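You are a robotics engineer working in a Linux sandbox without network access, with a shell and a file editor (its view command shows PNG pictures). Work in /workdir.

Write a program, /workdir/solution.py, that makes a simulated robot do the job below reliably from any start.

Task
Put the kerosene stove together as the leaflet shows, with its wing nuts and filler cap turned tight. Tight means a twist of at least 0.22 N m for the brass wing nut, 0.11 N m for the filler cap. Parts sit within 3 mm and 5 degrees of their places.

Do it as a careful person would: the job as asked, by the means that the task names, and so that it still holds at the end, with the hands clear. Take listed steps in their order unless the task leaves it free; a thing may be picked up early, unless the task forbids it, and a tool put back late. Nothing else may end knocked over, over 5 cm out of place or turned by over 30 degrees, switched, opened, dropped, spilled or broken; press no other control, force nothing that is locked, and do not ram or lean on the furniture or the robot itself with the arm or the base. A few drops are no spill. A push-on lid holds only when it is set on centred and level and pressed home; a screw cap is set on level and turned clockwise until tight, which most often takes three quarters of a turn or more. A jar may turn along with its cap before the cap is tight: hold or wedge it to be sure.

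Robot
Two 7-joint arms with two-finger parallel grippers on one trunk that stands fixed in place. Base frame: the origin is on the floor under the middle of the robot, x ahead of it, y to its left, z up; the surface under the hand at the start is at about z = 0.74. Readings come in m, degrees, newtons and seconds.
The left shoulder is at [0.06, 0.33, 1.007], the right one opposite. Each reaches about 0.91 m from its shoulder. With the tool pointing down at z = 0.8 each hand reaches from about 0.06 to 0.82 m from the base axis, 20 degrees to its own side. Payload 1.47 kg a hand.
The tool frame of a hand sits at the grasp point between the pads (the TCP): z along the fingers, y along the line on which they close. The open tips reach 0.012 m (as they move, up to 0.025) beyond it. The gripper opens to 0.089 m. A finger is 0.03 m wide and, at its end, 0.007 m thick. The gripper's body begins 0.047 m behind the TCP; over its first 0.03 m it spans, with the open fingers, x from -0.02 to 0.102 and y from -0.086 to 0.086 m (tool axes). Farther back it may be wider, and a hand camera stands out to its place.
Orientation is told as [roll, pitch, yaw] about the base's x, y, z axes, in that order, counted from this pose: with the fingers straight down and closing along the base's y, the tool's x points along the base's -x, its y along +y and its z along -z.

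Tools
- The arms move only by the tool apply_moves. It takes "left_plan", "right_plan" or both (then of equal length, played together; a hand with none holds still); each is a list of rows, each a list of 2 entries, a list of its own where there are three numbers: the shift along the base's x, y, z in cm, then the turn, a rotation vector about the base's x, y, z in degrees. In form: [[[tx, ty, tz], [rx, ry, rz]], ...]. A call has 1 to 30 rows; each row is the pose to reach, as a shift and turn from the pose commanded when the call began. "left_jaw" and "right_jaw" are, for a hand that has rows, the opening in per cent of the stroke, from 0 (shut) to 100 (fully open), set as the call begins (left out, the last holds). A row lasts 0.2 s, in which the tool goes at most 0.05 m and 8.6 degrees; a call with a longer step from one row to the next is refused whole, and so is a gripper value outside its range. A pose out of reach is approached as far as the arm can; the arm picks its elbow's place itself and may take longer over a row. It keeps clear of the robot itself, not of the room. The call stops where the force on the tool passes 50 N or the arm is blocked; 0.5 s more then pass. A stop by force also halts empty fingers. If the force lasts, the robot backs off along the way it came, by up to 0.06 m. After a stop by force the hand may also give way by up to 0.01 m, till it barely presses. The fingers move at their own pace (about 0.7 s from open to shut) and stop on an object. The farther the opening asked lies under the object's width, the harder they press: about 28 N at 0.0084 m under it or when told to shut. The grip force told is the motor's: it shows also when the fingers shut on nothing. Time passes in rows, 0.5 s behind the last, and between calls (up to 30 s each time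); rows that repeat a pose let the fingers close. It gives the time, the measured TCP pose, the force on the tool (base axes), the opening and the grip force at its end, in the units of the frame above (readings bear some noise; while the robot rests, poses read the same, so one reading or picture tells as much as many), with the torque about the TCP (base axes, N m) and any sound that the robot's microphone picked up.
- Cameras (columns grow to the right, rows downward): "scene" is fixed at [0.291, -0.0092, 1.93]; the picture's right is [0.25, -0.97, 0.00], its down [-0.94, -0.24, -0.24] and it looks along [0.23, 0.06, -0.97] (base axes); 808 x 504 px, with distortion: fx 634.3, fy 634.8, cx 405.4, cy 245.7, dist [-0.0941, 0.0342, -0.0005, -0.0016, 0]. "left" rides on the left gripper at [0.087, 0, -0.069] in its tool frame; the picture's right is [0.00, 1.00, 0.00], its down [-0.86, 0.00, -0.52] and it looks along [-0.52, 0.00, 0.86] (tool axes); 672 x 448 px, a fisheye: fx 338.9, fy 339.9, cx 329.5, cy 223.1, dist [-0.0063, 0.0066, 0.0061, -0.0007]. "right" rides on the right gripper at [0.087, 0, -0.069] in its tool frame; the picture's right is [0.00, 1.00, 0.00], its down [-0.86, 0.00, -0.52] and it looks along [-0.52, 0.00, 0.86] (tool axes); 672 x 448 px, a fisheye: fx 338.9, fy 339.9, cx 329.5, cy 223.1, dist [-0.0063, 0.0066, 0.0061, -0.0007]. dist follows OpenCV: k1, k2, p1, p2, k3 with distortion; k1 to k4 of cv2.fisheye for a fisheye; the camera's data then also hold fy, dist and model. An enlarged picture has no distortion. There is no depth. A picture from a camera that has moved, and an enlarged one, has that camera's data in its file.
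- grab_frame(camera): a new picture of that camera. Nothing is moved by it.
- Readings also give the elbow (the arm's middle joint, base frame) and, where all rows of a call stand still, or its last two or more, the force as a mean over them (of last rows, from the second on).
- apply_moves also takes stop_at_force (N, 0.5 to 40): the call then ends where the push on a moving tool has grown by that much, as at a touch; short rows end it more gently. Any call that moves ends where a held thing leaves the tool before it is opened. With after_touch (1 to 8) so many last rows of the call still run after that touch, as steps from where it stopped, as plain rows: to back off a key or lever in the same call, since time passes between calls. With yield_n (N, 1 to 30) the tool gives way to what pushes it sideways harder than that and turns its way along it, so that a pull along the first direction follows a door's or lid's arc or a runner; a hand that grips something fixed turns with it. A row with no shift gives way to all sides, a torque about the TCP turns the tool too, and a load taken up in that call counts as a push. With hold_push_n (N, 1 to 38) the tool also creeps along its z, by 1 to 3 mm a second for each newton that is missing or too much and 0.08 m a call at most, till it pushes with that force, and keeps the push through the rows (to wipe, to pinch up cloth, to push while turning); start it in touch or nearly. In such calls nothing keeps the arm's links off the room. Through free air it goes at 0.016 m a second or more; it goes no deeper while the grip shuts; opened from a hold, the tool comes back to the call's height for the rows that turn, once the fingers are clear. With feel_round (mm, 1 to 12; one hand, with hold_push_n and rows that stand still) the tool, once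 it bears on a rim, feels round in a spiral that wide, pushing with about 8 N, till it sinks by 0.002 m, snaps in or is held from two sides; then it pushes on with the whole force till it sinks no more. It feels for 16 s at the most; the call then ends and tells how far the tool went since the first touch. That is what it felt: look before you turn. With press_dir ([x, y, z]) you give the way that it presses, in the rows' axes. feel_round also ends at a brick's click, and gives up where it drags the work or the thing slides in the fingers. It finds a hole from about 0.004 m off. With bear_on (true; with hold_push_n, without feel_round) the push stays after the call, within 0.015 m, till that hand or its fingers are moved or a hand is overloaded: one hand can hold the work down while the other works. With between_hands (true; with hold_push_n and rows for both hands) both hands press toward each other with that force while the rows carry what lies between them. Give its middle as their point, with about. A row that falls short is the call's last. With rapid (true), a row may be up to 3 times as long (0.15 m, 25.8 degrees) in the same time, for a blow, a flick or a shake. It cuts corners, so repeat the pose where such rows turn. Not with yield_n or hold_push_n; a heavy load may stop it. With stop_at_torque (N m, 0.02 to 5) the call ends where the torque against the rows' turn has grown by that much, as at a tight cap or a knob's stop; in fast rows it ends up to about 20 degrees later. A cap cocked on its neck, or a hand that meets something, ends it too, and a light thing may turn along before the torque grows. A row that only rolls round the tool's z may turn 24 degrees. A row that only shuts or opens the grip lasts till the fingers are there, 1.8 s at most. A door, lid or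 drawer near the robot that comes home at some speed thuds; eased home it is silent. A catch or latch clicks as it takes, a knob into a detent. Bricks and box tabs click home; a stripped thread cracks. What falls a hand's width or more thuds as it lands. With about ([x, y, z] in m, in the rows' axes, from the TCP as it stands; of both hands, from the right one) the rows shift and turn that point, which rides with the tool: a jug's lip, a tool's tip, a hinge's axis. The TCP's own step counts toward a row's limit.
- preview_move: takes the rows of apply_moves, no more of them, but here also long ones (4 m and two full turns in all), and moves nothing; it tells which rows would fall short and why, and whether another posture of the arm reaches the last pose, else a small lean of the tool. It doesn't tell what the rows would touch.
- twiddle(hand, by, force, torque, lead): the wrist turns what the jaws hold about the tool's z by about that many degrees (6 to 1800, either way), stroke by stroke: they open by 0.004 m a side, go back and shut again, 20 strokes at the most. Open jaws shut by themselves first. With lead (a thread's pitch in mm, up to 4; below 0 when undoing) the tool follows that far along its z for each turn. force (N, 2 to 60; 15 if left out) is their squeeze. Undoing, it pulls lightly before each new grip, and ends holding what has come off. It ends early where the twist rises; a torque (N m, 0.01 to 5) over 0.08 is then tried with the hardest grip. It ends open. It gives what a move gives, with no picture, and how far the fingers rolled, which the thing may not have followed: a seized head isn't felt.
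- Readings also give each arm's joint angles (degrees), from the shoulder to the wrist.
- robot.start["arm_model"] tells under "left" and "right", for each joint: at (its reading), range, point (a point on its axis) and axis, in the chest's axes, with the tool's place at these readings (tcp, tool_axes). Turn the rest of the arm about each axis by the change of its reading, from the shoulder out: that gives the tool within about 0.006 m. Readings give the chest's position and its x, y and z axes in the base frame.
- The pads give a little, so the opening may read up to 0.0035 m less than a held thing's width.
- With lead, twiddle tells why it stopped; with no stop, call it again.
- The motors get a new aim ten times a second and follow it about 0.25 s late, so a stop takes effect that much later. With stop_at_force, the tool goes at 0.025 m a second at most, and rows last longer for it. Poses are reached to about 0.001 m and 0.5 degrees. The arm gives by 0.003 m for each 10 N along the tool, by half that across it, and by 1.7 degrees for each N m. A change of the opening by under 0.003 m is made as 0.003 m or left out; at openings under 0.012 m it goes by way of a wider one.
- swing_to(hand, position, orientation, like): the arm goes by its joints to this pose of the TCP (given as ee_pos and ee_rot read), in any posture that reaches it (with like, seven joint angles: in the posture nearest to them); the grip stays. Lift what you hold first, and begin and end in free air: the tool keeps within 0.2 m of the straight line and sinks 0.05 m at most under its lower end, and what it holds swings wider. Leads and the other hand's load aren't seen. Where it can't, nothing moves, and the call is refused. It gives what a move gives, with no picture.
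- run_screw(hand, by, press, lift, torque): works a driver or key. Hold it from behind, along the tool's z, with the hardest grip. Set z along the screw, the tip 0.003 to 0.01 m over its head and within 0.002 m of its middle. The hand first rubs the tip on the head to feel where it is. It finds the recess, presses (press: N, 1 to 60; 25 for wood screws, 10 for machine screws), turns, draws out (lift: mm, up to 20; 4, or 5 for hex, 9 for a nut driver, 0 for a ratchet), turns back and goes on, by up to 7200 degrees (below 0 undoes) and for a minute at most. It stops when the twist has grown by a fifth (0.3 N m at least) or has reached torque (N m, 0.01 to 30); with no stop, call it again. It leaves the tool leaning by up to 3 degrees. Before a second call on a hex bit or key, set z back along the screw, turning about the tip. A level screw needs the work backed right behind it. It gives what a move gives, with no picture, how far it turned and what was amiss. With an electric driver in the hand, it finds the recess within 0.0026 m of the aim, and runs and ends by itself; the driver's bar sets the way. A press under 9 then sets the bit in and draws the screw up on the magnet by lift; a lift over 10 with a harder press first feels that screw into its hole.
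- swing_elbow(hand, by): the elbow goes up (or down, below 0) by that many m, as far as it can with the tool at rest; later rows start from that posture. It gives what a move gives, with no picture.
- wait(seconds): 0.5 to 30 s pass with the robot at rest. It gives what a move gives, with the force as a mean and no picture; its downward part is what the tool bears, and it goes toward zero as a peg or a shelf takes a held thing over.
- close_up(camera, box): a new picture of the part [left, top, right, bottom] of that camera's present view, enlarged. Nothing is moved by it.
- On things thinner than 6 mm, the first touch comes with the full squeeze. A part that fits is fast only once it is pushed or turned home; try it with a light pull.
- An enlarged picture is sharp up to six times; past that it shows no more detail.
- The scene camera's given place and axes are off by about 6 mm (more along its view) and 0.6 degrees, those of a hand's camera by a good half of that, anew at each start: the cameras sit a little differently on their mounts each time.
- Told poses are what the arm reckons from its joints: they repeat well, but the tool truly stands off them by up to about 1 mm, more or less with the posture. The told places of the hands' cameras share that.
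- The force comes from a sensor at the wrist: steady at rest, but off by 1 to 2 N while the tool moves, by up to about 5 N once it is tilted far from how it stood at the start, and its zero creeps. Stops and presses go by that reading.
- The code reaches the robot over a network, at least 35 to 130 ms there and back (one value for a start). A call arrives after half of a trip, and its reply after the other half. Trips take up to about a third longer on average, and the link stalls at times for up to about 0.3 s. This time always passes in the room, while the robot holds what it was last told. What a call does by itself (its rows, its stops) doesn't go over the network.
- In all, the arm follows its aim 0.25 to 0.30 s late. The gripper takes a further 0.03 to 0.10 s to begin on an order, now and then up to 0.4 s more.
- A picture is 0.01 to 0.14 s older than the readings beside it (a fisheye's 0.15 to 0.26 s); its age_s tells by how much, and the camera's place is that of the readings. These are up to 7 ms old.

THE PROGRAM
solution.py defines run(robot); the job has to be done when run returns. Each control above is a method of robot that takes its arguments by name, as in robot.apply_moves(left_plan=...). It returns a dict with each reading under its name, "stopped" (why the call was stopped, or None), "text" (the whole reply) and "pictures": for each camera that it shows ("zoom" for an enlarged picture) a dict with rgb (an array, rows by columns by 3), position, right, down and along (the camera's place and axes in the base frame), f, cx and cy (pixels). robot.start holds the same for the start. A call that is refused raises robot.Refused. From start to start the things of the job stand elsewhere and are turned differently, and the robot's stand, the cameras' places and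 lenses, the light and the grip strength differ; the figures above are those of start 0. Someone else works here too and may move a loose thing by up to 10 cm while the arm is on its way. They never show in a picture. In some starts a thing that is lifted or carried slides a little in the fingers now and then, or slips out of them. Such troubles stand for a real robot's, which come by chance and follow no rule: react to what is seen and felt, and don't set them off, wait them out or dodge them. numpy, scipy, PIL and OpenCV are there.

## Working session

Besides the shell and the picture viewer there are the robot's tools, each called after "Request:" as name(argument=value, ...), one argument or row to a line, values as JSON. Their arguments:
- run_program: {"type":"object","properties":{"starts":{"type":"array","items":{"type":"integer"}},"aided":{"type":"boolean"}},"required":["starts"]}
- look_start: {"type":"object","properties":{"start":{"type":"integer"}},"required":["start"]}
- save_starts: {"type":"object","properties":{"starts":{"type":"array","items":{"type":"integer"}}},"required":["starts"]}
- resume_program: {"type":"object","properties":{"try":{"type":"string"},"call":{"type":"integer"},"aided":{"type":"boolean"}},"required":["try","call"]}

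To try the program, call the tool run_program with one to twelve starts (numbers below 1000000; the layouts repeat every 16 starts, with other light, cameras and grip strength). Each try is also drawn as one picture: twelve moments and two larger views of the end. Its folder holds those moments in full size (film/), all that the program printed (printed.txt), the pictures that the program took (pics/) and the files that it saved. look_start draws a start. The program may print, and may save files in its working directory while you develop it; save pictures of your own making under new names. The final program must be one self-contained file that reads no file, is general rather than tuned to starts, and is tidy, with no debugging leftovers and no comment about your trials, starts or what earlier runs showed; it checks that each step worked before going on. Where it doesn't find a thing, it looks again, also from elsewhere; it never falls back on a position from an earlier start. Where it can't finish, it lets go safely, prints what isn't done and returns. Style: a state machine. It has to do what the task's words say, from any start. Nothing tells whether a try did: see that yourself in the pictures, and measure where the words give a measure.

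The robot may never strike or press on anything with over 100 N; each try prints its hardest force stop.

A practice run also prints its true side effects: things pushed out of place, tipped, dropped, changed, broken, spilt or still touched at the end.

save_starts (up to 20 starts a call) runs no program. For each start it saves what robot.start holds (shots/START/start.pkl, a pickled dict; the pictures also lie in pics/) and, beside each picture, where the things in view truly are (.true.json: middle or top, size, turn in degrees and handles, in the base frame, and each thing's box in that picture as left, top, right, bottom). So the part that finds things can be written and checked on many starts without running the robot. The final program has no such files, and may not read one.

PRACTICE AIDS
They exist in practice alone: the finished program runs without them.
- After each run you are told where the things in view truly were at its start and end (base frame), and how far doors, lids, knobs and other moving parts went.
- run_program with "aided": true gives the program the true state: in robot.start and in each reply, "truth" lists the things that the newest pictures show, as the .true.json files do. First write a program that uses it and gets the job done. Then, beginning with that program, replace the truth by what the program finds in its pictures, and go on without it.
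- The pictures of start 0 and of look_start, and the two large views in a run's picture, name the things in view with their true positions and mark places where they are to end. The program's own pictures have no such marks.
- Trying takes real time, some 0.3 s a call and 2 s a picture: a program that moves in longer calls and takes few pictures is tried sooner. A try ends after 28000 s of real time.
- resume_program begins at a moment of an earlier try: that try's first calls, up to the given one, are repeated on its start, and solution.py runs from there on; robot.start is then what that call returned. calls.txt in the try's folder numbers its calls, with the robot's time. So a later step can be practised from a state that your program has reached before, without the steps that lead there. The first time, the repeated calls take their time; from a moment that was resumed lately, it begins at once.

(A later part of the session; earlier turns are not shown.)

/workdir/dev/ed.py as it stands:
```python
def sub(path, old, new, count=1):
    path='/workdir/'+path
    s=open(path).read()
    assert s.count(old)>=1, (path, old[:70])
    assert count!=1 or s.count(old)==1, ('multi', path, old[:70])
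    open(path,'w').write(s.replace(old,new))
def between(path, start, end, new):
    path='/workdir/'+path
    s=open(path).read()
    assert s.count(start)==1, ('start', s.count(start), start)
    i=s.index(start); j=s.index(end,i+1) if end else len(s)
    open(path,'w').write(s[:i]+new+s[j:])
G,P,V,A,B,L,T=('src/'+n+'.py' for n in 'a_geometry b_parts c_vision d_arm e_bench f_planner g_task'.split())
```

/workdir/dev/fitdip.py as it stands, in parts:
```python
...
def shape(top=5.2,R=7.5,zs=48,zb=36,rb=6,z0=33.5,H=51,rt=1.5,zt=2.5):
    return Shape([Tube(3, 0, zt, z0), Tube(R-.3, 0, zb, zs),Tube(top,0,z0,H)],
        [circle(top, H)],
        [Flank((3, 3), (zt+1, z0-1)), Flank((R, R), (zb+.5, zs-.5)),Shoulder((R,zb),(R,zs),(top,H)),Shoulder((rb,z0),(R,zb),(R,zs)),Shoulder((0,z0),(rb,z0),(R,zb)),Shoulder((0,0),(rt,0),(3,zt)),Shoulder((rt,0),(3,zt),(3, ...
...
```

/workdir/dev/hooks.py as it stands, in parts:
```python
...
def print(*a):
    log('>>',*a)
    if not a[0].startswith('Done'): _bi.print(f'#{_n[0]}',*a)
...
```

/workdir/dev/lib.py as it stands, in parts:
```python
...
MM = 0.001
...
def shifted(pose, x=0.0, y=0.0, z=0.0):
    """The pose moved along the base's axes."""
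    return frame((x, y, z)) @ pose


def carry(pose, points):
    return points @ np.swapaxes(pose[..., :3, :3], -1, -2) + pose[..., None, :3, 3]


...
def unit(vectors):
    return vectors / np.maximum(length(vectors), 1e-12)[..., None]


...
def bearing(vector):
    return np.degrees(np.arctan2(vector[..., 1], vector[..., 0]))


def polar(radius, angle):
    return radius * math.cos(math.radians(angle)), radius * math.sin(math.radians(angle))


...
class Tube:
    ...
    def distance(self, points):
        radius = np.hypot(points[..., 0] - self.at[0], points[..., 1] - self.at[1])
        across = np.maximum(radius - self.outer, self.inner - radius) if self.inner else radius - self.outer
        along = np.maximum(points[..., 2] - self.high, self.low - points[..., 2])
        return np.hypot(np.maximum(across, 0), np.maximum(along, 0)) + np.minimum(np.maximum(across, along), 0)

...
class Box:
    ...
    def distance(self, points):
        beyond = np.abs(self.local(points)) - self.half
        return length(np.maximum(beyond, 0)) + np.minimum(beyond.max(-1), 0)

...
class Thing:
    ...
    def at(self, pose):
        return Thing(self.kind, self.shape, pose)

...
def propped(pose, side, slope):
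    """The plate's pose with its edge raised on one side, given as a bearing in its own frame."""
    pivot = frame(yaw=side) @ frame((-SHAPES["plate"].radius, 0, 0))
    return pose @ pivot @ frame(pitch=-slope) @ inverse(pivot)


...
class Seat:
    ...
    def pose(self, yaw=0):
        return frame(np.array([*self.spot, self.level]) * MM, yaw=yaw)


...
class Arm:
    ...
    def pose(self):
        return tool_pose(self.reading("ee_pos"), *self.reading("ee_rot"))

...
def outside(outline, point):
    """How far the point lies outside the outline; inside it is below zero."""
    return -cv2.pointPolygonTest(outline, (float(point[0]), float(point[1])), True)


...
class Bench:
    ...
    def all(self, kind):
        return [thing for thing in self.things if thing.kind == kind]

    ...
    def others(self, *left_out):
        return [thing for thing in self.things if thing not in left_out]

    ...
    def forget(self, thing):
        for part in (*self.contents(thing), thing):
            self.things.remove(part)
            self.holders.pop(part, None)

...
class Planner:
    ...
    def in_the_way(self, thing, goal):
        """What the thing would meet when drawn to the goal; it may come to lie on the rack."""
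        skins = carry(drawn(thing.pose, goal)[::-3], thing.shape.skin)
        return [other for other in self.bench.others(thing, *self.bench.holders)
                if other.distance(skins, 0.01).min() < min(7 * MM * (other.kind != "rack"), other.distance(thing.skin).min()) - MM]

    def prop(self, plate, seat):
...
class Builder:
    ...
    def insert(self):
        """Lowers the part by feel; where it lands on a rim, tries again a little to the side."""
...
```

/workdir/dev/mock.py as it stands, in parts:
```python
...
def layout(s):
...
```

```bash
cd /workdir; sed -n 1,290p src/g_task.py
```

```text
# ----------------------------------------------------------------------------------------------- the job

WORKSPACE = ((0.16, -0.62), (0.92, 0.74))
STATIONS = (((20, 0.42, 20), (15, 0.62, 35), (-25, 0.62, 35), (-45, 0.44, 20), (-10, 0.40, 15)),
            ((35, 0.36, 5), (30, 0.60, 25), (-5, 0.68, 30), (-42, 0.62, 25), (-30, 0.34, 5)))
PARTS = {"tank": 1, "plate": 1, "pan ring": 1, "chimney": 1, "wide sleeve": 1, "narrow sleeve": 1, "spreader": 1,
         "rack": 1, "cap": 1, "dipstick": 1, "nut": 3}
PECKS = [(0, 0)] + [polar(radius * MM, heading + side) for radius, headings in
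                    ((1.7, (0, 60, 120)), (3, (30, 150, 90)), (4.5, (0,))) for heading in headings for side in (0, 180)]
PATIENCE = 8


class State(Enum):
    SURVEY = "survey"
    SEEK = "seek"
    PLAN = "plan"
    FETCH = "fetch"
    PICK = "pick"
    SLIDE = "slide"
    AIM = "aim"
    INSERT = "insert"
    RELEASE = "release"
    CHECK = "check"
    TIGHTEN = "tighten"
    RECOVER = "recover"
    FINISH = "finish"
    END = "end"


class Builder:
    """The state machine. Each state is a method that gives the next state or raises Trouble."""

    def __init__(self, robot):
        self.link = Link(robot)
        self.arms = [Arm(self.link, side) for side in ("left", "right")]
        self.bench = Bench(self.arms)
        self.planner = Planner(self.bench)
        self.seats = list(LEAFLET)
        self.surveyed = False
        self.placed = None
        self.turned = 0.0
        self.errand = None
        self.last_seen = None
        self.setbacks = 0
        self.rounds = 0
        self.misses = 0

    def run(self, state=State.SURVEY):
        while state is not State.END:
            try:
                state = getattr(self, state.value)()
            except Trouble as trouble:
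                print(f"Setback: {trouble}.")
                self.setbacks += 1
                if state in (State.FETCH, State.PICK, State.AIM, State.INSERT):
                    self.planner.failures.append(self.errand)
                state = State.RECOVER if self.setbacks < PATIENCE + 3 else State.FINISH

    # Looking

    def survey(self):
        """Looks over the table with both hands, sets their cameras right on the tank and finds the parts."""
        for arm in self.arms[::-1]:
            arm.rise(max(0.0, 1.12 - arm.aim[2, 3]))
        for arm in sorted(self.arms, key=lambda arm: -arm.outward * arm.aim[1, 3]):
            arm.swing(arm.rest_pose)
        views = {arm: self.scan(arm) for arm in self.arms}
        found = search("tank", sum(views.values(), []), [], WORKSPACE)
        if not found:
            raise Trouble("the tank isn't to be seen")
        self.bench.things = [found[0][1]]
        for arm in self.arms[::-1]:
            self.calibrate(arm, views[arm])
        self.discover(sum(views.values(), []), WORKSPACE)
        self.bench.stake_out(footprint(*self.bench.things))
        self.surveyed = True
        return State.SEEK

    def scan(self, arm):
        views = []
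        for heading, radius, pitch in STATIONS[self.setbacks % 2]:
            self.bench.travel(arm, arm.round_shoulder(heading, radius, 1.10, pitch), STROKE)
            views.append(arm.look())
        if arm.white is None:
            arm.white = table_colour(views)
        for view in views:
            view.white = arm.white
        return views

    def calibrate(self, arm, views):
        """Finds how the hand's camera sits on its mount from views of the tank from several sides."""
        tank = self.bench.tank
        poses, leans = self.bench.viewpoints(arm, tank.middle, np.array([0.26, 0.32]) + 0.03 * (self.setbacks % 2))
        poses = poses[(leans < 52) & (poses[:, 2, 3] > HEADROOM)]
        close = []
        if len(poses):
            turns = Rotation.from_matrix(poses[:, :3, :3])
            spins = arm.joints(poses)[0][:, 6]
            chosen = [int(np.argmin(spins))]
            for _ in range(3):
                chosen.append(int(np.argmax(np.min([(turns * turns[index].inv()).magnitude() for index in chosen], 0))))
            for index in sorted(set(chosen), key=lambda index: spins[index]):
                self.bench.travel(arm, poses[index])
                close.append(arm.look(tank.edges))
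        pose, mount, match = fit_mount(tank, close + clearest(views, tank.middle + (0, 0, 0.01), []), [], arm.mount)
        if match.share < max(SEEN, CLEAR - 0.05 - 0.1 * self.setbacks):
            raise Trouble(f"the {arm.side} camera doesn't show the tank clearly")
        tank.pose, arm.mount = pose, mount
        for view in views:
            view.pose = view.told @ mount

    def missing(self):
        return [kind for kind, count in PARTS.items() if len(self.bench.all(kind)) < count]

    def discover(self, views, window):
        """Adds the missing parts that the views show within the window; in doubt a close look decides."""
        for kind in self.missing():
            for score, thing in search(kind, views, self.bench.things, window, PARTS[kind] - len(self.bench.all(kind))):
                astray = outside(self.bench.outline, thing.position) > (0.15 if self.surveyed else 0.3)
                if kind in self.missing() and not astray and (score >= SURE or self.confirm(thing)):
                    self.bench.things.append(thing)

    def confirm(self, thing):
        """Whether a close look shows the thing where it seems to be."""
        for arm, pose in self.outlooks(thing.middle, (0.22, 0.3, 0.38))[:1]:
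            self.bench.travel(arm, pose, STROKE)
            views = [arm.look(thing.skin, 0.015)]
            thing.pose, match = find_near(settle(thing, views, self.bench.things)[0], views, self.bench.things)
            return match.share >= CLEAR - 0.1
        return False

    def take_stock(self, rack):
        """Looks at the rack from near by, and notes the wicks in it."""
        for wick in self.bench.contents(rack):
            self.bench.forget(wick)
        views = []
        for arm, pose in self.outlooks(rack.position):
            self.bench.travel(arm, pose, STROKE)
            views.append(arm.look(np.vstack([rack.edges, rack.edges + (0, 0, 0.04)])))
        rack.pose = fit_on_table(rack, views, self.bench.others(rack), COARSE)[0]
        self.discover(views, around(rack.position, 0.17))
        for wick in wicks_in(rack, views, self.bench.things):
            self.bench.things.append(wick)
            self.bench.holders[wick] = rack

    def seek(self):
        """Looks for missing parts: round the place where one was last seen, then over the whole table."""
        place, self.last_seen = self.last_seen, None
        if place is not None:
            views = []
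            for arm, pose in self.outlooks(np.r_[place[:2], TABLE]):
                self.bench.travel(arm, pose, STROKE)
                views.append(arm.look())
            self.discover(views, around(place, 0.2))
        if self.missing():
            self.discover([view for arm in self.arms for view in self.scan(arm)], WORKSPACE)
        if len(self.bench.all("wick")) < len(WICK_TUBES):
            for rack in self.bench.all("rack"):
                self.take_stock(rack)
        return State.PLAN

    def outlooks(self, point, distances=(0.32, 0.4)):
        """Three poses of the nearer hand that show the point from above and from different sides."""
        arm = min(self.arms, key=lambda arm: length(arm.shoulder - point))
        poses, leans = self.bench.viewpoints(arm, point, distances)
        blockers = [thing for thing in self.bench.things if thing.distance(point[None])[0] > MM]
        leans = leans + 30 * hidden(point, (poses @ CAMERA)[:, :3, 3], blockers)
        poses = poses[leans < max(35, leans.min(initial=90) + 10)]
        eyes, chosen = (poses @ CAMERA)[:, :3, 3], []
        for _ in range(min(3, len(poses))):
            apart = np.min([length(eyes - eyes[index]) for index in chosen] or [-length(eyes - point)], 0)
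            chosen.append(int(np.argmax(apart)))
        return [(arm, poses[index]) for index in chosen]

    def locate(self, thing, view):
        """Where the view shows a thing, which may have been moved with all that is on it; or None."""
        parts = self.bench.contents(thing)
        whole, others = thing.joined(parts), self.bench.others(thing, *parts)
        pose, match = fit(whole, [view], others, reaches=COARSE)
        if match.share < SEEN and thing.kind == "tank":
            pose, match = search_stove(whole, [thing, *parts], view, others)
        if match.share >= SEEN:
            return pose
        if match.shown < 20:
            return None
        for score, found in search(thing.kind, [view], others, around(thing.position, 0.13)):
            if score >= SURE:
                turn = bearing(found.pose[:3, 0]) - bearing(thing.pose[:3, 0])
                return found.pose @ frame(yaw=wrap(turn, thing.shape.period or 360) - turn)
        return None

    def review(self, view, point):
        """Checks the things round the point against the view; tells whether one of them stands elsewhere."""
        moved = False
        for thing in self.bench.others(*self.bench.holders):
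            if length(thing.position[:2] - point[:2]) < 0.12 + thing.shape.radius and view.inside(view.project(thing.middle)):
                pose = self.locate(thing, view)
                if pose is not None and length(thing.at(pose).middle - thing.middle) > 6 * MM:
                    print(f"The {thing.kind} stands elsewhere now.")
                    self.bench.put(thing, pose)
                    moved = True
        return moved

    def lose(self, thing):
        self.last_seen = thing.position
        self.bench.forget(thing)

    # Moving parts

    def plan(self):
        self.rounds += 1
        if not self.seats or self.setbacks >= PATIENCE or self.rounds > 5 * PATIENCE:
            return State.FINISH
        if self.placed:
            return State.TIGHTEN
        if not self.bench.loose(self.seats[0].kind):
            print(f"Looking again for the {self.seats[0].kind}.")
            self.setbacks += 1
            return State.SEEK
        self.errand = self.planner.next_errand(self.seats[0])
        if self.errand.seat is not ON_THE_TABLE:
            self.errand.goal = inverse(self.bench.tank.pose) @ self.errand.goal
        self.misses = 0
        return State.FETCH

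    @property
    def target(self):
        """Where the errand's part is to go; a seat goes along with the tank."""
        return self.errand.goal if self.errand.seat is ON_THE_TABLE else self.bench.tank.pose @ self.errand.goal

    def fetch(self):
        """Takes the hand over the part and looks where it really is."""
        thing, arm, grip = self.errand.thing, self.errand.arm, self.errand.grip
        self.bench.travel(arm, shifted(thing.pose @ grip.pose, z=grip.lift), grip.opening)
        if self.review(arm.look(), thing.position):
            return State.PLAN
        pose, match = find_near(thing, [arm.look(thing.skin)], self.bench.others(thing))
        if match.share < SEEN:
            self.lose(thing)
            raise Trouble(f"the {thing.kind} isn't where it was")
        shift, turn = step_between(thing.pose, pose)
        self.bench.put(thing, pose)
        return State.PICK if length(shift) < 6 * MM and length(turn) < 12 else State.PLAN

    def pick(self):
        thing, arm, grip = self.errand.thing, self.errand.arm, self.errand.grip
        goal = thing.pose @ grip.pose
        arm.line_up(shifted(goal, z=grip.lift))
        arm.touch(shifted(goal, z=-grip.sink))
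        if arm.aim[2, 3] > goal[2, 3] + 2.5 * MM:
            raise Trouble(f"the hand met something on its way down to the {thing.kind}")
        arm.set_jaws(0)
        if abs(arm.opening - grip.width) > min(LOOSE, grip.tolerance * (1 + self.setbacks)):
            raise Trouble(f"the fingers didn't close on the {thing.kind} as they should")
        held = inverse(arm.pose) @ thing.pose
        held[1, 3] = inverse(grip.pose)[1, 3]
        arm.load = Load(thing, held, grip, held)
        arm.strength = float(arm.reading("grip_force"))
        if grip.draws:
            return State.SLIDE
        stopped = arm.follow([shifted(arm.aim, z=grip.lift * share) for share in (0.05, 0.15, 0.3, 0.5, 0.75, 1, 1)])
        if stopped or not arm.holding:
            if not arm.holding:
                arm.load = None
            raise Trouble(f"the {thing.kind} didn't come up with the hand")
        self.bench.holders.pop(thing, None)
        return State.AIM

    def slide(self):
        """Draws a thing along the table, and looks how it has swung about the fingers."""
        thing, arm = self.errand.thing, self.errand.arm
        load, arm.load = arm.load, None
        stopped = arm.follow(drawn(arm.aim @ load.pose, self.target) @ inverse(load.pose), stop_at_force=25)
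        self.bench.put(thing, shifted(self.target, *(arm.pose @ load.pose - self.target)[:2, 3]))
        pads = frame((arm.pose @ frame((0, 0, 11 * MM)))[:3, 3])
        arm.set_jaws(load.grip.opening)
        arm.rise(load.grip.lift)
        view, others = arm.look(), self.bench.others(thing, *self.bench.contents(thing))
        pose, match = find_near(thing.at(best_turn(thing, pads, [view], others, span(-45, 45, 0.5))), [view], others)
        pose = pose if match.share >= SEEN else self.locate(thing, view)
        if pose is not None:
            self.bench.put(thing, pose)
        if stopped:
            raise Trouble(f"the {thing.kind} wouldn't slide ({stopped})")
        return State.PLAN

    def aim(self):
        """Carries the part over its place, and looks how it sits in the fingers and where the tank stands."""
```

```bash
cd /workdir; sed -n 290,540p src/g_task.py; cat dev/hooks.py; cat dev/mock.py
```

```text
        """Carries the part over its place, and looks how it sits in the fingers and where the tank stands."""
        thing, arm, seat = self.errand.thing, self.errand.arm, self.errand.seat
        clear = max(seat.hover, 236 - seat.level) if seat is not ON_THE_TABLE else seat.hover
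        heights = np.linspace(clear, seat.hover, 8) * MM
        above = [shifted(self.target @ inverse(arm.load.pose), z=height) for height in heights]
        self.bench.travel(arm, next((pose for pose in above if arm.room(pose) > 2), above[-1]))
        thing.pose = arm.pose @ arm.load.pose
        if seat is not ON_THE_TABLE:
            self.look_at_stove(arm.look())
            self.bench.move(arm, shifted(self.target @ inverse(arm.load.pose), z=seat.hover * MM))
        thing.pose = arm.pose @ arm.load.pose
        mouth = thing.at(shifted(self.target, z=seat.entry * MM))
        view = arm.look(np.vstack([thing.skin, mouth.skin]))
        self.look_at_load(arm, view)
        if seat is not ON_THE_TABLE:
            self.look_at_guide(seat, view)
        return State.INSERT

    def look_at_load(self, arm, view):
        """Notes how the part sits in the fingers: as it was taken unless the view shows that it has slid."""
        thing, others = arm.load.thing, self.bench.others(arm.load.thing)
        thing.pose = arm.pose @ arm.load.taken
        pads = arm.pose @ frame((0, 0, fingertip(arm.opening) - 6 * MM))
        pose, match = fit(thing, [view], others, (0.7 * MM, 0.5 * MM, 0.5 * MM, 1.5, 1.5, 1), pads)
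        shift, turn = step_between(thing.pose, pose)
        if match.share < CLEAR + 0.1 or length(shift) > 2.5 * MM or length(turn) > 3:
            starts = [pads @ frame((x * MM, 0, z * MM), pitch=pitch) @ inverse(pads) @ thing.pose
                      for x, z in ((0, 0), (0, 5), (-4, 0), (4, 0)) for pitch in (0, -8, 8, -16, 16)]
            slid, better = best_fit(thing, starts, [view], others, (2 * MM, 0.5 * MM, 3 * MM, 2, 8, 2), pads, COARSE)
            if better.share > match.share + 0.15 and view.apart(thing, thing.at(slid)) > MM:
                pose, match = slid, better
        if match.share < SEEN or not arm.holding:
            raise Trouble(f"the {thing.kind} isn't to be seen in the fingers")
        thing.pose, arm.load.pose = pose, inverse(arm.pose) @ pose

    def look_at_stove(self, view):
        """Notes where the tank stands; it is trouble if that is far from where it stood."""
        tank = self.bench.tank
        pose = self.locate(tank, view)
        if pose is None:
            raise Trouble("the tank isn't to be seen")
        shift, turn = step_between(tank.pose, pose)
        self.bench.put(tank, pose)
        if length(shift) > 15 * MM or length(turn) > 8:
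            raise Trouble("the tank was moved")

    def look_at_guide(self, seat, view):
        """Notes more exactly where the stove stands, by that part of it which guides the next one."""
        tank, guide = self.bench.tank, self.bench.all(seat.guide)[0]
        pose, match = fit(guide, [view], self.bench.others(guide), (2 * MM, 2 * MM, 0.1 * MM, 0.03, 0.03, 0.1))
        if match.share >= SEEN:
            self.bench.put(tank, shifted(tank.pose, *pose[:2, 3] - guide.position[:2]))

    def insert(self):
        """Lowers the part by feel; where it lands on a rim, tries again a little to the side."""
        thing, arm, seat = self.errand.thing, self.errand.arm, self.errand.seat
        home = self.target @ inverse(arm.load.pose)
        if self.planner.effort(arm, shifted(home, z=seat.rest)[None], arm.opening, 0, [], 75)[0] == np.inf:
            raise Trouble(f"the {thing.kind} sits so askew that the hand can't set it right")
        end = -3 if seat.drop is None else seat.drop
        for peck in PECKS @ frame(yaw=-arm.yaw)[:2, :2]:
            arm.line_up(shifted(home, *peck, (seat.entry + 6) * MM))
            touched = (arm.touch(shifted(home, *peck, max(end + 1, seat.entry - 6) * MM), step=2 * MM)
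                       or arm.touch(shifted(home, *peck, end * MM)))
            if not arm.holding:
                raise Trouble(f"the {thing.kind} slipped out of the fingers")
            if not touched or arm.pose[2, 3] - home[2, 3] < seat.inside * MM:
                return State.RELEASE
            arm.go(shifted(arm.aim, z=home[2, 3] + (seat.entry + 6) * MM - arm.aim[2, 3]), step=0.015)
        raise Trouble(f"the {thing.kind} doesn't go into its place")

    def release(self):
        thing, arm, seat = self.errand.thing, self.errand.arm, self.errand.seat
        arm.set_jaws(arm.load.grip.release)
        arm.load = None
        thing.pose = shifted(self.target, z=seat.thread.slack * MM if seat.thread else 0)
        arm.rise(min(0.06, seat.hover * MM - seat.rest))
        if seat is ON_THE_TABLE:
            return State.PLAN
        self.bench.holders[thing] = self.bench.tank
        return State.CHECK

    def check(self):
        """Looks whether the part sits in its place, from other sides too if the first view leaves a doubt."""
        thing, arm, seat = self.errand.thing, self.errand.arm, self.errand.seat
        view = arm.look(thing.skin)
        self.look_at_guide(seat, view)
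        seated = self.shows_seated(view, thing, seat)
        for arm, pose in [] if seated else self.outlooks(thing.top, (0.22, 0.28, 0.34)):
            if not seated:
                self.bench.travel(arm, pose, STROKE)
                self.look_at_stove(arm.look())
                seated = self.shows_seated(arm.look(thing.skin), thing, seat)
        if not seated:
            self.lose(thing)
            raise Trouble(f"the {thing.kind} doesn't sit in its place")
        if seat.thread:
            self.placed, self.turned = thing, 0.0
        else:
            self.tick_off()
        return State.PLAN

    def shows_seated(self, view, thing, seat):
        spread = (0.7 * MM, 0.7 * MM, 3 * MM, 1.5, 1.5, 5)
        pose, match = fit(thing, [view], self.bench.others(thing), spread, reaches=COARSE)
        shift = thing.at(pose).middle - thing.middle
        return (match.share >= 0.55 and match.count >= 12 and length(shift[:2]) < 3 * MM
                and abs(shift[2]) < (8 if seat.thread else 3) * MM)

    def tick_off(self):
        print(f"Done: {self.seats.pop(0).kind}.")
        self.placed, self.setbacks, self.rounds = None, 0, 0

    # Screwing

    def tighten(self):
        """Screws the cap or a nut down stroke by stroke until the wrist feels that it is tight."""
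        thing, seat, tank = self.placed, self.seats[0], self.bench.tank
        thread = seat.thread
        tips = thread.tips * MM + fingertip(8 * MM if thread.winged else 2 * thing.shape.radius)

        def tool(yaw, rise=0.0):
            return tool_pose(thing.position + (0, 0, tips + rise), yaw=yaw)

        def first_yaw():
            return high - (high - bearing(thing.pose[:3, 0])) % 180 if thread.winged else high

        arm, high, low = self.planner.turning_room(thing, tool(0, 2 * MM)[:3, 3], thread)
        self.bench.travel(arm, tool(first_yaw(), 0.03), thread.wide * MM)
        self.look_at_screw(arm, thing, seat)
        clearing = 2.5 * MM if thread.winged else 0
        self.bench.move(arm, tool(first_yaw(), 0.025))
        if arm.touch(tool(first_yaw(), clearing)):
            raise Trouble(f"the hand met something on its way down to the {thing.kind}")
        home, zero = (tank.pose @ seat.pose())[2, 3], arm.reading("wrist_torque")[2]
        for stroke in itertools.count():
            start, left = first_yaw(), thread.angle - self.turned
            if left < -1080:
                raise Trouble(f"the {thing.kind} turns without getting tight")
            arm.set_jaws(thread.shut * MM)
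            if thread.winged and (stroke % 4 == 0 or left < 360):
                arm.touch(tool(start, -6 * MM), 3)
                thing.pose = shifted(thing.pose, z=arm.pose[2, 3] - tool(start, -0.7 * MM)[2, 3])
            tight, angle = self.screw_in(arm, tool(start, 0 if thread.winged else -0.5 * MM), min(start - low, 190),
                                         left - 360, zero, thread.torque)
            arm.set_jaws(thread.wide * MM)
            sunk = min(thread.pitch * MM * angle / 360, max(0.0, thing.position[2] - home))
            thing.pose = frame(thing.position - (0, 0, sunk), yaw=start - angle + 9)
            self.turned += max(angle, 30)
            if tight:
                break
            if arm.roll(tool(start - angle, clearing), start - angle - first_yaw(), 22):
                raise Trouble(f"the hand was stopped while turning back over the {thing.kind}")
        arm.rise(0.04)
        if thing.position[2] > home + 3 * MM:
            raise Trouble(f"the {thing.kind} jams before it is down")
        self.tick_off()
        return State.PLAN

    def look_at_screw(self, arm, thing, seat):
        """Notes where the stove stands, and how the cap or nut is turned on it."""
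        if self.setbacks:
            self.look_at_stove(arm.look())
        view = arm.look(thing.skin, 0.02)
        self.look_at_guide(seat, view)
        if thing.shape.period:
            poses = thing.pose @ frame(yaw=np.arange(0, thing.shape.period, 15))
            spread = (0.5 * MM, 0.5 * MM, 1.5 * MM, 0.5, 0.5, 10)
            pose, match = best_fit(thing, poses, [view], self.bench.others(thing), spread)
            if match.share >= SEEN:
                thing.pose = frame(thing.position, yaw=bearing(pose[:3, 0]))

    @staticmethod
    def screw_in(arm, start, limit, free, zero, torque):
        """Turns clockwise up to the limit: fast through the free angle, then slowly, and in steps once the twist grows.

        Gives whether the twist got to the torque or stayed near it for long, and the angle turned.
        """
        angle, wary, firm = 0.0, 0, 0
        while angle < limit - 1:
            if wary:
                step, pace, options = 1.6, 2, {}
            elif angle < free - 10:
                step, pace, options = min(limit, free) - angle, 22, {"stop_at_torque": 0.15}
            else:
                step, pace, options = min(limit - angle, 56), 2, {"stop_at_torque": 0.12}
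            stopped = arm.roll(start @ frame(yaw=angle), step, pace, **options)
            if length(arm.reading("ft_force")) > 25:
                raise Trouble("the hand is blocked while turning")
            angle += max(1, wrap(tool_angles(start)[2] - angle - step / 2 - arm.yaw) + step / 2) if stopped else step
            felt = arm.reading("wrist_torque")[2] - zero
            firm += felt > 0.7 * torque
            if felt >= torque or firm > 16:
                return True, angle
            wary = 6 if felt > 0.08 or (stopped and options) else max(0, wary - 1)
        return False, angle

    # Getting out of trouble

    def recover(self):
        """Takes the hands away from the work, and tries the errand again or puts the part down."""
        for arm in self.arms:
            if arm.load and not arm.holding:
                arm.load.thing.pose = arm.pose @ arm.load.pose
                self.lose(arm.load.thing)
                arm.load = None
            if not arm.load and not arm.is_at(arm.rest_pose):
                arm.set_jaws(min(STROKE, arm.opening + 10 * MM))
            if arm.aim[2, 3] < HEADROOM + 0.1:
                arm.rise(0.06)
        if not self.surveyed:
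            return State.SURVEY
        arm = next((arm for arm in self.arms if arm.load), None)
        if not arm:
            return State.SEEK if self.last_seen is not None else State.PLAN
        if arm.twisted:
            self.bench.park(arm)
        self.misses += 1
        if self.setbacks >= PATIENCE or (self.misses >= 2 and arm.load.thing.kind != "wick"):
            self.errand = self.planner.set_down(arm) or self.errand
        return State.AIM

    def finish(self):
        """Puts down whatever is still held, takes the hands clear and tells what isn't done."""
        for step in (self.take_aside, self.let_go, self.bench.park):
            for arm in self.arms:
                try:
                    step(arm)
                except Trouble as trouble:
                    print(f"Setback: {trouble}.")
        left = ", ".join(seat.kind for seat in self.seats)
        print(f"Not done: {left}." if left else "The stove is put together.")
        return State.END

    def take_aside(self, arm):
        errand = arm.load and self.planner.set_down(arm)
        if errand:
            self.bench.travel(arm, shifted(errand.goal @ inverse(arm.load.pose), z=errand.grip.lift))

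    @staticmethod
    def let_go(arm):
        load, arm.load = arm.load, None
        if load:
            arm.touch(shifted(arm.aim, z=TABLE - arm.aim[2, 3]))
            arm.set_jaws(load.grip.release)
            arm.rise(load.grip.lift)


def run(robot):
    Builder(robot).run()


# ---- development hooks
import pickle as _pk, time as _time, sys as _sys, os as _os, builtins as _bi, traceback as _tb
np.set_printoptions(precision=4,suppress=True,linewidth=170)
_log=open('log.txt','w',buffering=1); _n=[0]; _t0=_time.time(); _B=[None]
def log(*a): _bi.print(*a,file=_log)
def print(*a):
    log('>>',*a)
    if not a[0].startswith('Done'): _bi.print(f'#{_n[0]}',*a)
def mm(p): return (np.asarray(p)*1000).round(1)
_call=Link.call
def _f(v,d=1,k=1): return ','.join(f'{x*k:.{d}f}' for x in v)
def _logged(self,control,**k):
    r=_call(self,control,**k); _n[0]+=1
    if control in('grab_frame','close_up'): return r
    side='left' if 'left_plan' in k or k.get('hand')=='left' else 'right' if 'right_plan' in k or k.get('hand')=='right' else getattr(self,'side','left'); self.side=side
    g=lambda n:r.get(f'{side}_{n}')
    opts=' '.join(f"{a.split('_')[-1]}={b:.3g}" if isinstance(b,float) else f"{a.split('_')[-1]}={b}" for a,b in k.items() if 'plan' not in a and a not in('like','position','orientation','hand'))
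    st=(r['stopped'] or ''); st=st.split('): ')[-1][:26] if st else ''
    log(f"#{_n[0]} t{r['time']:.0f} {side[0]}{len(k.get(side+'_plan',[])) or control} {opts} P{_f(g('ee_pos'),1,1000)} R{_f(g('ee_rot'))} F{_f(g('ft_force'))} T{_f(g('wrist_torque'),2)} w{g('width')*1000:.1f}/{g('grip_force'):.0f} {st}",*[f'SOUND {v}' for a,v in r.items() if 'sound' in a],'| q',_f(g('joint angles'),0))
    return r
Link.call=_logged
def overlay(name,v,things,others=(),scale=1):
    im=cv2.resize(v.rgb,None,fx=scale,fy=scale,interpolation=cv2.INTER_CUBIC)
    for t in things:
        e=v.visible_edges(t,[o for o in others if o is not t])
        for u in v.project(carry(t.pose,e[:,:3])): cv2.circle(im,tuple((((u+0.5)*scale-0.5)*16).round().astype(int).tolist()),12,(0,255,255),-1,cv2.LINE_AA,4)
    cv2.imwrite(f'o{_n[0]:04d}_{name.replace(" ","_")}.jpg',im[...,::-1])
class _P(_pk.Pickler):
    def persistent_id(s,o):
        if isinstance(o,type) and globals().get(o.__name__) is o and o.__module__==Link.__module__: return ('c',o.__name__)
        if isinstance(o,Shape):
            for k,v in SHAPES.items():
                if v is o: return ('s',k)
        if isinstance(o,Seat) and o in LEAFLET+[ON_THE_TABLE]: return ('l',(LEAFLET+[ON_THE_TABLE]).index(o))
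        if o is s.robot: return ('r',0)
        if isinstance(o,np.ndarray) and o.size>50000: return ('n',0)
class _U(_pk.Unpickler):
    def persistent_load(s,p): return globals()[p[1]] if p[0]=='c' else SHAPES[p[1]] if p[0]=='s' else (LEAFLET+[ON_THE_TABLE])[p[1]] if p[0]=='l' else None if p[0]=='n' else s.robot
def save(b,name):
    with open(f'{name}.pkl','wb') as f:
        p=_P(f); p.robot=b.link.robot; p.dump((b,_n[0]))
def restore(path,robot):
    u=_U(open('/workdir/runs/'+path+'.pkl','rb')); u.robot=robot
    b,_n[0]=u.load(); b.link.readings.update(robot.start); _B[0]=b
    for a in b.arms:
        if length(a.aim[:3,3]-a.pose[:3,3])>0.003: log('REPLAY DIVERGED',desc(a.aim),desc(a.pose)); a.aim=a.pose
    return b
def desc(p): return f"[{_f(p[:3,3],1,1000)} | {_f(Rotation.from_matrix(p[:3,:3]).as_euler('xyz',degrees=True))}]"
Match.__repr__=lambda m:f'M({m.share:.2f},{m.count})'
def shot(a,name,half=0.045,z=0.02):
    v=a.look(carry(a.pose,np.array([[0,-half,z],[0,half,z]]))); cv2.imwrite(f's{_n[0]:04d}_{name}.jpg',v.rgb[...,::-1]); return v
def _state(name):
    f=getattr(Builder,name)
    def g(self):
        _B[0]=self; c=_time.process_time()
        if name=='plan': save(self,f'p{_n[0]:04d}')
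        log('==',name,self.seats[0].kind if self.seats else '',f'real {_time.time()-_t0:.0f}')
        r=f(self); e=self.errand
        if name=='plan' and r is State.FETCH: log('  errand',e.thing.kind,e.arm.side,'seat' if e.seat is not ON_THE_TABLE else 'RELAY '+desc(e.goal),f'{e.effort:.1f}',_f(tool_angles(e.thing.pose@e.grip.pose),0),'->',_f(tool_angles(self.target@e.grip.pose),0),f'cpu {_time.process_time()-c:.0f}')
        return r
    setattr(Builder,name,g)
for _s in State:
    if _s is not State.END: _state(_s.value)
_depth=[0]; _solve=solve; _x=[None]
def solve(*a):
    r=_solve(*a); _x[0]=r[0]; return r
def _traced(name):
    f=globals()[name]
    def g(thing,*a,**k):
        _depth[0]+=1
        try: r=f(thing,*a,**k)
        finally: _depth[0]-=1
        if not _depth[0]:
            who=_sys._getframe(1).f_code.co_name
            if who=='locate': who=_sys._getframe(2).f_code.co_name
            if name=='search': log('  search',who,thing,[(round(s,2),desc(t.pose)) for s,t in r])
            elif name=='fit_mount': log('  mount',desc(r[0]),desc(r[1]),r[2])
            elif name=='wicks_in': log('  wicks',[_f(w.position[:2],0,1000) for w in r])
            else:
                views=a[1] if name=='best_fit' else [a[1]] if name=='search_stove' else a[0]; d=step_between(thing.pose,r[0]); R=np.eye(3)
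                if who=='look_at_load': R=views[0].hand.pose[:3,:3]
                log(f'  {name} {who} {thing.kind} {r[1]} d{_f(d[0]@R,1,1000)} r{_f(d[1]@R)} s{_x[0][6]*100:.1f}')
                if who!='review' or r[1].share<SEEN: overlay(f'{who}_{thing.kind}',views[0],[thing.at(r[0])],[o for o in _B[0].bench.things if o is not thing and not(thing.kind==o.kind and thing.kind in('tank','rack','plate')) and not(thing.shape is not SHAPES[thing.kind] and o in _B[0].bench.holders)])
        return r
    globals()[name]=g
for _s in ('fit','best_fit','fit_on_table','find_near','search_stove','search','fit_mount','wicks_in'): _traced(_s)
# offline planning bench: ideal arms
import sys, pickle, json, time, os
sys.path.insert(0,'/workdir/dev')
from lib import *
np.set_printoptions(precision=3,suppress=True,linewidth=170)
class Fake:
    class Refused(Exception): pass
    def __init__(s,start): s.start=start
def put(b,a,pose,w=None):
    a.aim=pose; b.link.readings[a.side+'_ee_pos']=pose[:3,3]; b.link.readings[a.side+'_ee_rot']=tool_angles(pose)
    if w is not None: b.link.readings[a.side+'_width']=w
def layout(s):
    b=Builder(Fake(pickle.load(open(f'/workdir/shots/0/start.pkl','rb')))); B=b.bench
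    B.things=[Thing(k,SHAPES[k],p) for k,p in pickle.load(open(f'/workdir/dev/layout{s}.pk','rb'))]
    if not B.all('wick'): B.things+=[Thing('wick',SHAPES['wick'],B.all('rack')[0].pose@frame(np.array(h)*MM)) for h in RACK_HOLES]
    for w in B.all('wick'): B.holders[w]=B.all('rack')[0]
    for a in b.arms: put(b,a,a.rest_pose)
    B.stake_out(footprint(*B.things))
    for a in b.arms: a.strength=float(os.environ.get('S',28))
    return b
def route(B,a,goal,w): return B.route(a,np.array([a.aim,goal]),lambda p:B.clearance(p,w,B.obstacles(a),a.load))
def play(b,name):
    B=b.bench; out=[]; cpu=0; n=0
    while b.seats and n<40:
        seat=b.seats[0]; t0=time.time(); n+=1
        try: e=b.planner.next_errand(seat)
        except Trouble as t:
            out.append(f'FAIL {t}'); b.seats.pop(0)
            if 'tank' in str(t): break
            [B.forget(x) for x in B.loose(seat.kind)[:1]]; continue
        a,th=e.arm,e.thing; t1=time.time()-t0
        for o in b.arms:
            if o is not a: put(b,o,o.rest_pose)
        h=shifted(th.pose@e.grip.pose,z=e.grip.lift); r1=route(B,a,h,e.grip.opening); put(b,a,h,e.grip.width)
        a.load=Load(th,inverse(e.grip.pose),e.grip); h2=shifted(e.goal@e.grip.pose,z=e.seat.hover*MM); r2=route(B,a,h2,e.grip.width) if not e.grip.draws else 1; a.load=None
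        put(b,a,h2,e.grip.release); d=length(e.goal[:2,3]-th.position[:2]); B.put(th,e.goal); B.holders.pop(th,None)
        tilt=180-lean(h)
        o=f"{th.kind[:4]}:{a.side[0]}{e.effort:.1f}"+(f"/{tilt:.0f}°" if tilt>2 else '')+(f">{180-lean(h2):.0f}°" if abs(180-lean(h2)-tilt)>2 else '')+('' if r1 is not None and r2 is not None else ' NOROUTE')+(f' cpu{t1:.0f}' if t1>3 else '')
        if e.seat is ON_THE_TABLE: o=f'[{o} by {d*1000:.0f}]'
        else:
            B.holders[th]=B.tank; b.seats.pop(0)
            if seat.thread:
                try: a,hi,lo=b.planner.turning_room(th,th.position+(0,0,(seat.thread.slack+seat.thread.tips+2)*MM+0.024),seat.thread); o+=f'({a.side[0]}{hi-lo:.0f})'
                except Trouble as t: o+=' FAIL turn'
        out.append(o)
    print(name,' '.join(out),flush=True)
if __name__=='__main__':
    for s in map(int,sys.argv[1:]): play(layout(s),s)
```

```bash
cd /workdir; cat > dev/t5.py <<'EOF'
import sys
sys.path.insert(0,'/workdir/dev')
from mock import *
import lib
b=layout(int(sys.argv[1])); B=b.bench
plate=B.all('plate')[0]; rack=B.all('rack')[0]
for t in list(B.things):
    if t.kind in ('wick','dipstick','cap','narrow sleeve','spreader','wide sleeve','chimney'): B.forget(t)
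for heading in range(0,360,30):
    beyond = np.r_[polar(0.22, heading), 0] * (1, 0.6, 0)
    rest = np.clip(beyond, *rack.shape.bounds)
    spot, far = carry(rack.pose, rest + np.outer((0.099, 0.19), unit(beyond - rest)))
    edge = bearing(spot - far) - bearing(plate.pose[:3, 0])
    goal = propped(shifted(plate.pose, *(spot - plate.position)[:2]), edge, 7.7)
    print(heading, [o.kind for o in b.planner.in_the_way(plate,goal)], rack.distance(plate.at(goal).skin).min()*1000, outside(B.outline,far))
EOF
python dev/t5.py 0; cat dev/lib.py | head -20; cat dev/build.sh
```

```text
0 ['rack'] -1.6363342042467894 0.10325532504599128
30 ['rack'] -1.3917472464592753 0.10621027039521354
60 ['rack'] -1.9776187250340125 0.16159078543938427
90 ['rack'] -1.9776187918936898 0.16402749068890643
120 ['rack'] -1.940019164136865 0.16646419662666148
150 ['tank', 'rack', 'nut', 'nut'] -1.3795806310047016 0.0758397867990309
180 ['tank', 'rack', 'nut', 'nut', 'nut'] -1.6185264673552295 -0.04232643138391545
210 ['tank', 'rack', 'nut', 'nut'] -1.3771507732623125 -0.1649888033484503
240 ['tank', 'rack'] -1.9223980579809175 -0.11169415871976608
270 ['tank', 'rack'] -1.9399829816859442 -0.10331043524323978
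300 ['rack'] -1.9279816864928059 -0.08972179889678955
330 ['rack'] -1.38703321325687 0.07447404954830926
"""Puts the kerosene stove together with a two-armed robot.

The hand cameras find every part by its colour and then fit its edges to a model of it. A small planner
chooses hand, grip and path. A state machine works through the leaflet and checks each step before the next.
Lengths are in metres (in the shape tables in millimetres), angles in degrees, poses are 4 x 4 matrices.
"""
import copy
import functools
import itertools
import math
from dataclasses import dataclass, replace
from enum import Enum

import cv2
import numpy as np
from scipy.spatial.transform import Rotation

MM = 0.001
TABLE = 0.74

#!/bin/bash
# build.sh extra.py : library + experiment
cd /workdir
cat src/[a-y]_*.py > dev/lib.py
cat dev/lib.py "$@" > solution.py
```

```bash
cd /workdir; cp -r src bak/src_ctx10_start; PYTHONPATH=dev python - <<'EOF'
from ed import *
sub(L,'''        return [other for other in self.bench.others(thing, *self.bench.holders)
                if other.distance(skins, 0.01).min() < min(7 * MM * (other.kind != "rack"), other.distance(thing.skin).min()) - MM]
''','''        margins = {other: -4 * MM if other.kind == "rack" else other.distance(thing.skin, 7 * MM).min() - MM
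                   for other in self.bench.others(thing, *self.bench.holders)}
        return [other for other, margin in margins.items() if other.distance(skins, 0.01).min() < margin]
''')
EOF
dev/build.sh dev/hooks.py; (S=20 python dev/mock.py 0 1 2 3 4 5 > /tmp/m1.txt &  S=20 python dev/mock.py 6 7 8 9 10 11 > /tmp/m2.txt; wait); cat /tmp/m1.txt /tmp/m2.txt | sed 's/wick:[^ ]* //g'
```

```text
0 dips:l10.1/30°>54° cap:r0.8(r75) narr:l0.2 spre:r3.2/20° wide:r4.8/10° chim:l1.5 [nut:r2.3 by 231] [plat:l2.4>8° by 66] plat:l0.9/23°>17° nut:l1.7(l220) nut:l1.7/10°(l220) nut:l1.9(l220) pan :l0.0
1 [dips:l5.6/31° cpu17 by 224] dips:r10.8/35°>49° cap:l1.1(l75) narr:r0.5 spre:r0.7 wide:r2.9 chim:r2.5 [nut:l3.9/10° cpu5 by 96] [plat:l4.4>8° by 130] plat:l0.9/25°>17° nut:r2.3(r220) nut:l2.9(r220) nut:l3.1/10°(l220) pan :r0.0
2 [tank:l0.6 by 54] dips:l9.7/30°>53° cap:l2.1(l70) narr:r2.9/20° spre:r3.3/20° wide:r4.8/10° chim:l1.5 [nut:r0.7 by 144] [plat:l1.5>8° by 147] plat:l0.9/24°>17° nut:l1.8(l220) nut:l3.0/20°(l220) nut:l1.9(l220) pan :r5.4/10°
3 [cap:r1.5 by 368] [nut:r7.3/20° cpu5 by 598] [nut:r4.4/20° cpu5 by 458] [tank:l1.5 by 40] [tank:l1.5 by 40] [tank:l1.5 by 40] dips:l9.4/30°>54° cap:r2.0(l75) narr:r3.0/20° spre:r3.6/20° wide:r5.3/20° chim:l1.5 [plat:l1.5>8° by 87] plat:l2.6/25°>17° nut:l6.5/20°(l220) nut:r6.5/20°(l220) nut:r1.5/10°(l220) pan :r6.4/20°
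4 [rack:l3.4 by 20] dips:l9.5/30°>53° cap:l0.9(r75) narr:r0.2 spre:r0.4 wide:r1.9 chim:l1.5 [nut:r1.6 by 196] [plat:l3.3>8° by 116] plat:l0.9/19° nut:l1.2(l220) nut:l2.0(l220) nut:r2.8(r220) pan :r0.0
5 dips:r10.1/34°>49° cap:l1.0(l70) narr:r0.3 spre:r0.4 wide:r2.4 chim:l1.5 [nut:l3.4 by 158] [nut:l2.3 by 155] [plat:l3.2>8° by 67] plat:l0.9/24°>17° nut:l0.7(l220) nut:l1.5(l220) nut:r2.7/10°(l220) pan :r0.0
6 dips:r11.1/25°>59° cap:r0.3(r75) narr:r2.5/10° spre:r3.1/20° wide:l2.8 chim:l1.5 [nut:r0.7 by 155] [nut:r2.8 by 195] [plat:l1.8>8° by 110] plat:l0.9/17° nut:l2.7(l220) nut:l1.1(l220) nut:r1.1(l220) pan :r2.4
7 [nut:r1.4/10° by 137] [nut:r4.4/10° cpu6 by 123] [tank:l1.5 by 60] dips:l11.5/29°>53° cap:l0.0(r75) narr:r3.0/10° spre:r1.0 wide:r1.6 chim:l1.5 [plat:l1.6>8° by 70] plat:l0.9/21°>17° nut:l2.9(l220) nut:l1.8(l220) nut:r1.4/10°(l220) pan :r0.1
8 [rack:l2.5 by 37] dips:l10.0/29°>53° cap:r0.2(l70) narr:r0.4 spre:r0.2 wide:r1.4 chim:l1.5 [nut:l2.8 by 157] [plat:l2.3>8° by 94] plat:l0.9/20°>17° nut:l1.4(r220) nut:l2.6(l220) nut:r2.6/10°(r220) pan :r0.0
9 dips:l9.1/29°>54° cap:l1.1(l75) narr:r3.6/20° spre:r4.0/20° wide:l1.4 chim:l1.5 [nut:r2.2 by 265] [plat:l1.6>8° by 143] plat:l0.9/20°>17° nut:l2.0(l220) nut:l1.5/10°(l220) nut:l1.8/10°(l220) pan :l0.6
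10 dips:r8.9/29°>53° cap:r0.5(l70) narr:r1.4/10° spre:r2.1/10° wide:l1.4 chim:l1.5 [plat:l2.4>8° by 95] plat:l0.9/20°>17° nut:l3.5(l220) nut:l3.7(l220) nut:r1.4(l220) pan :l0.3
11 [cap:l0.0 by 104] [nut:r4.8/20° by 545] [nut:r5.8/20° cpu5 by 362] [tank:l1.0 by 51] [tank:l1.0 by 51] [rack:l0.1 by 36] dips:l9.1/29°>54° cap:l0.2(l70) narr:r4.1/20° spre:r4.7/30° wide:l4.7/10° chim:l1.5 [plat:l5.4>8° by 40] plat:l2.5/24°>17° nut:l3.3/10°(l220) nut:l5.0/20°(l220) nut:r2.0/10°(l220) pan :r7.7/20°
```

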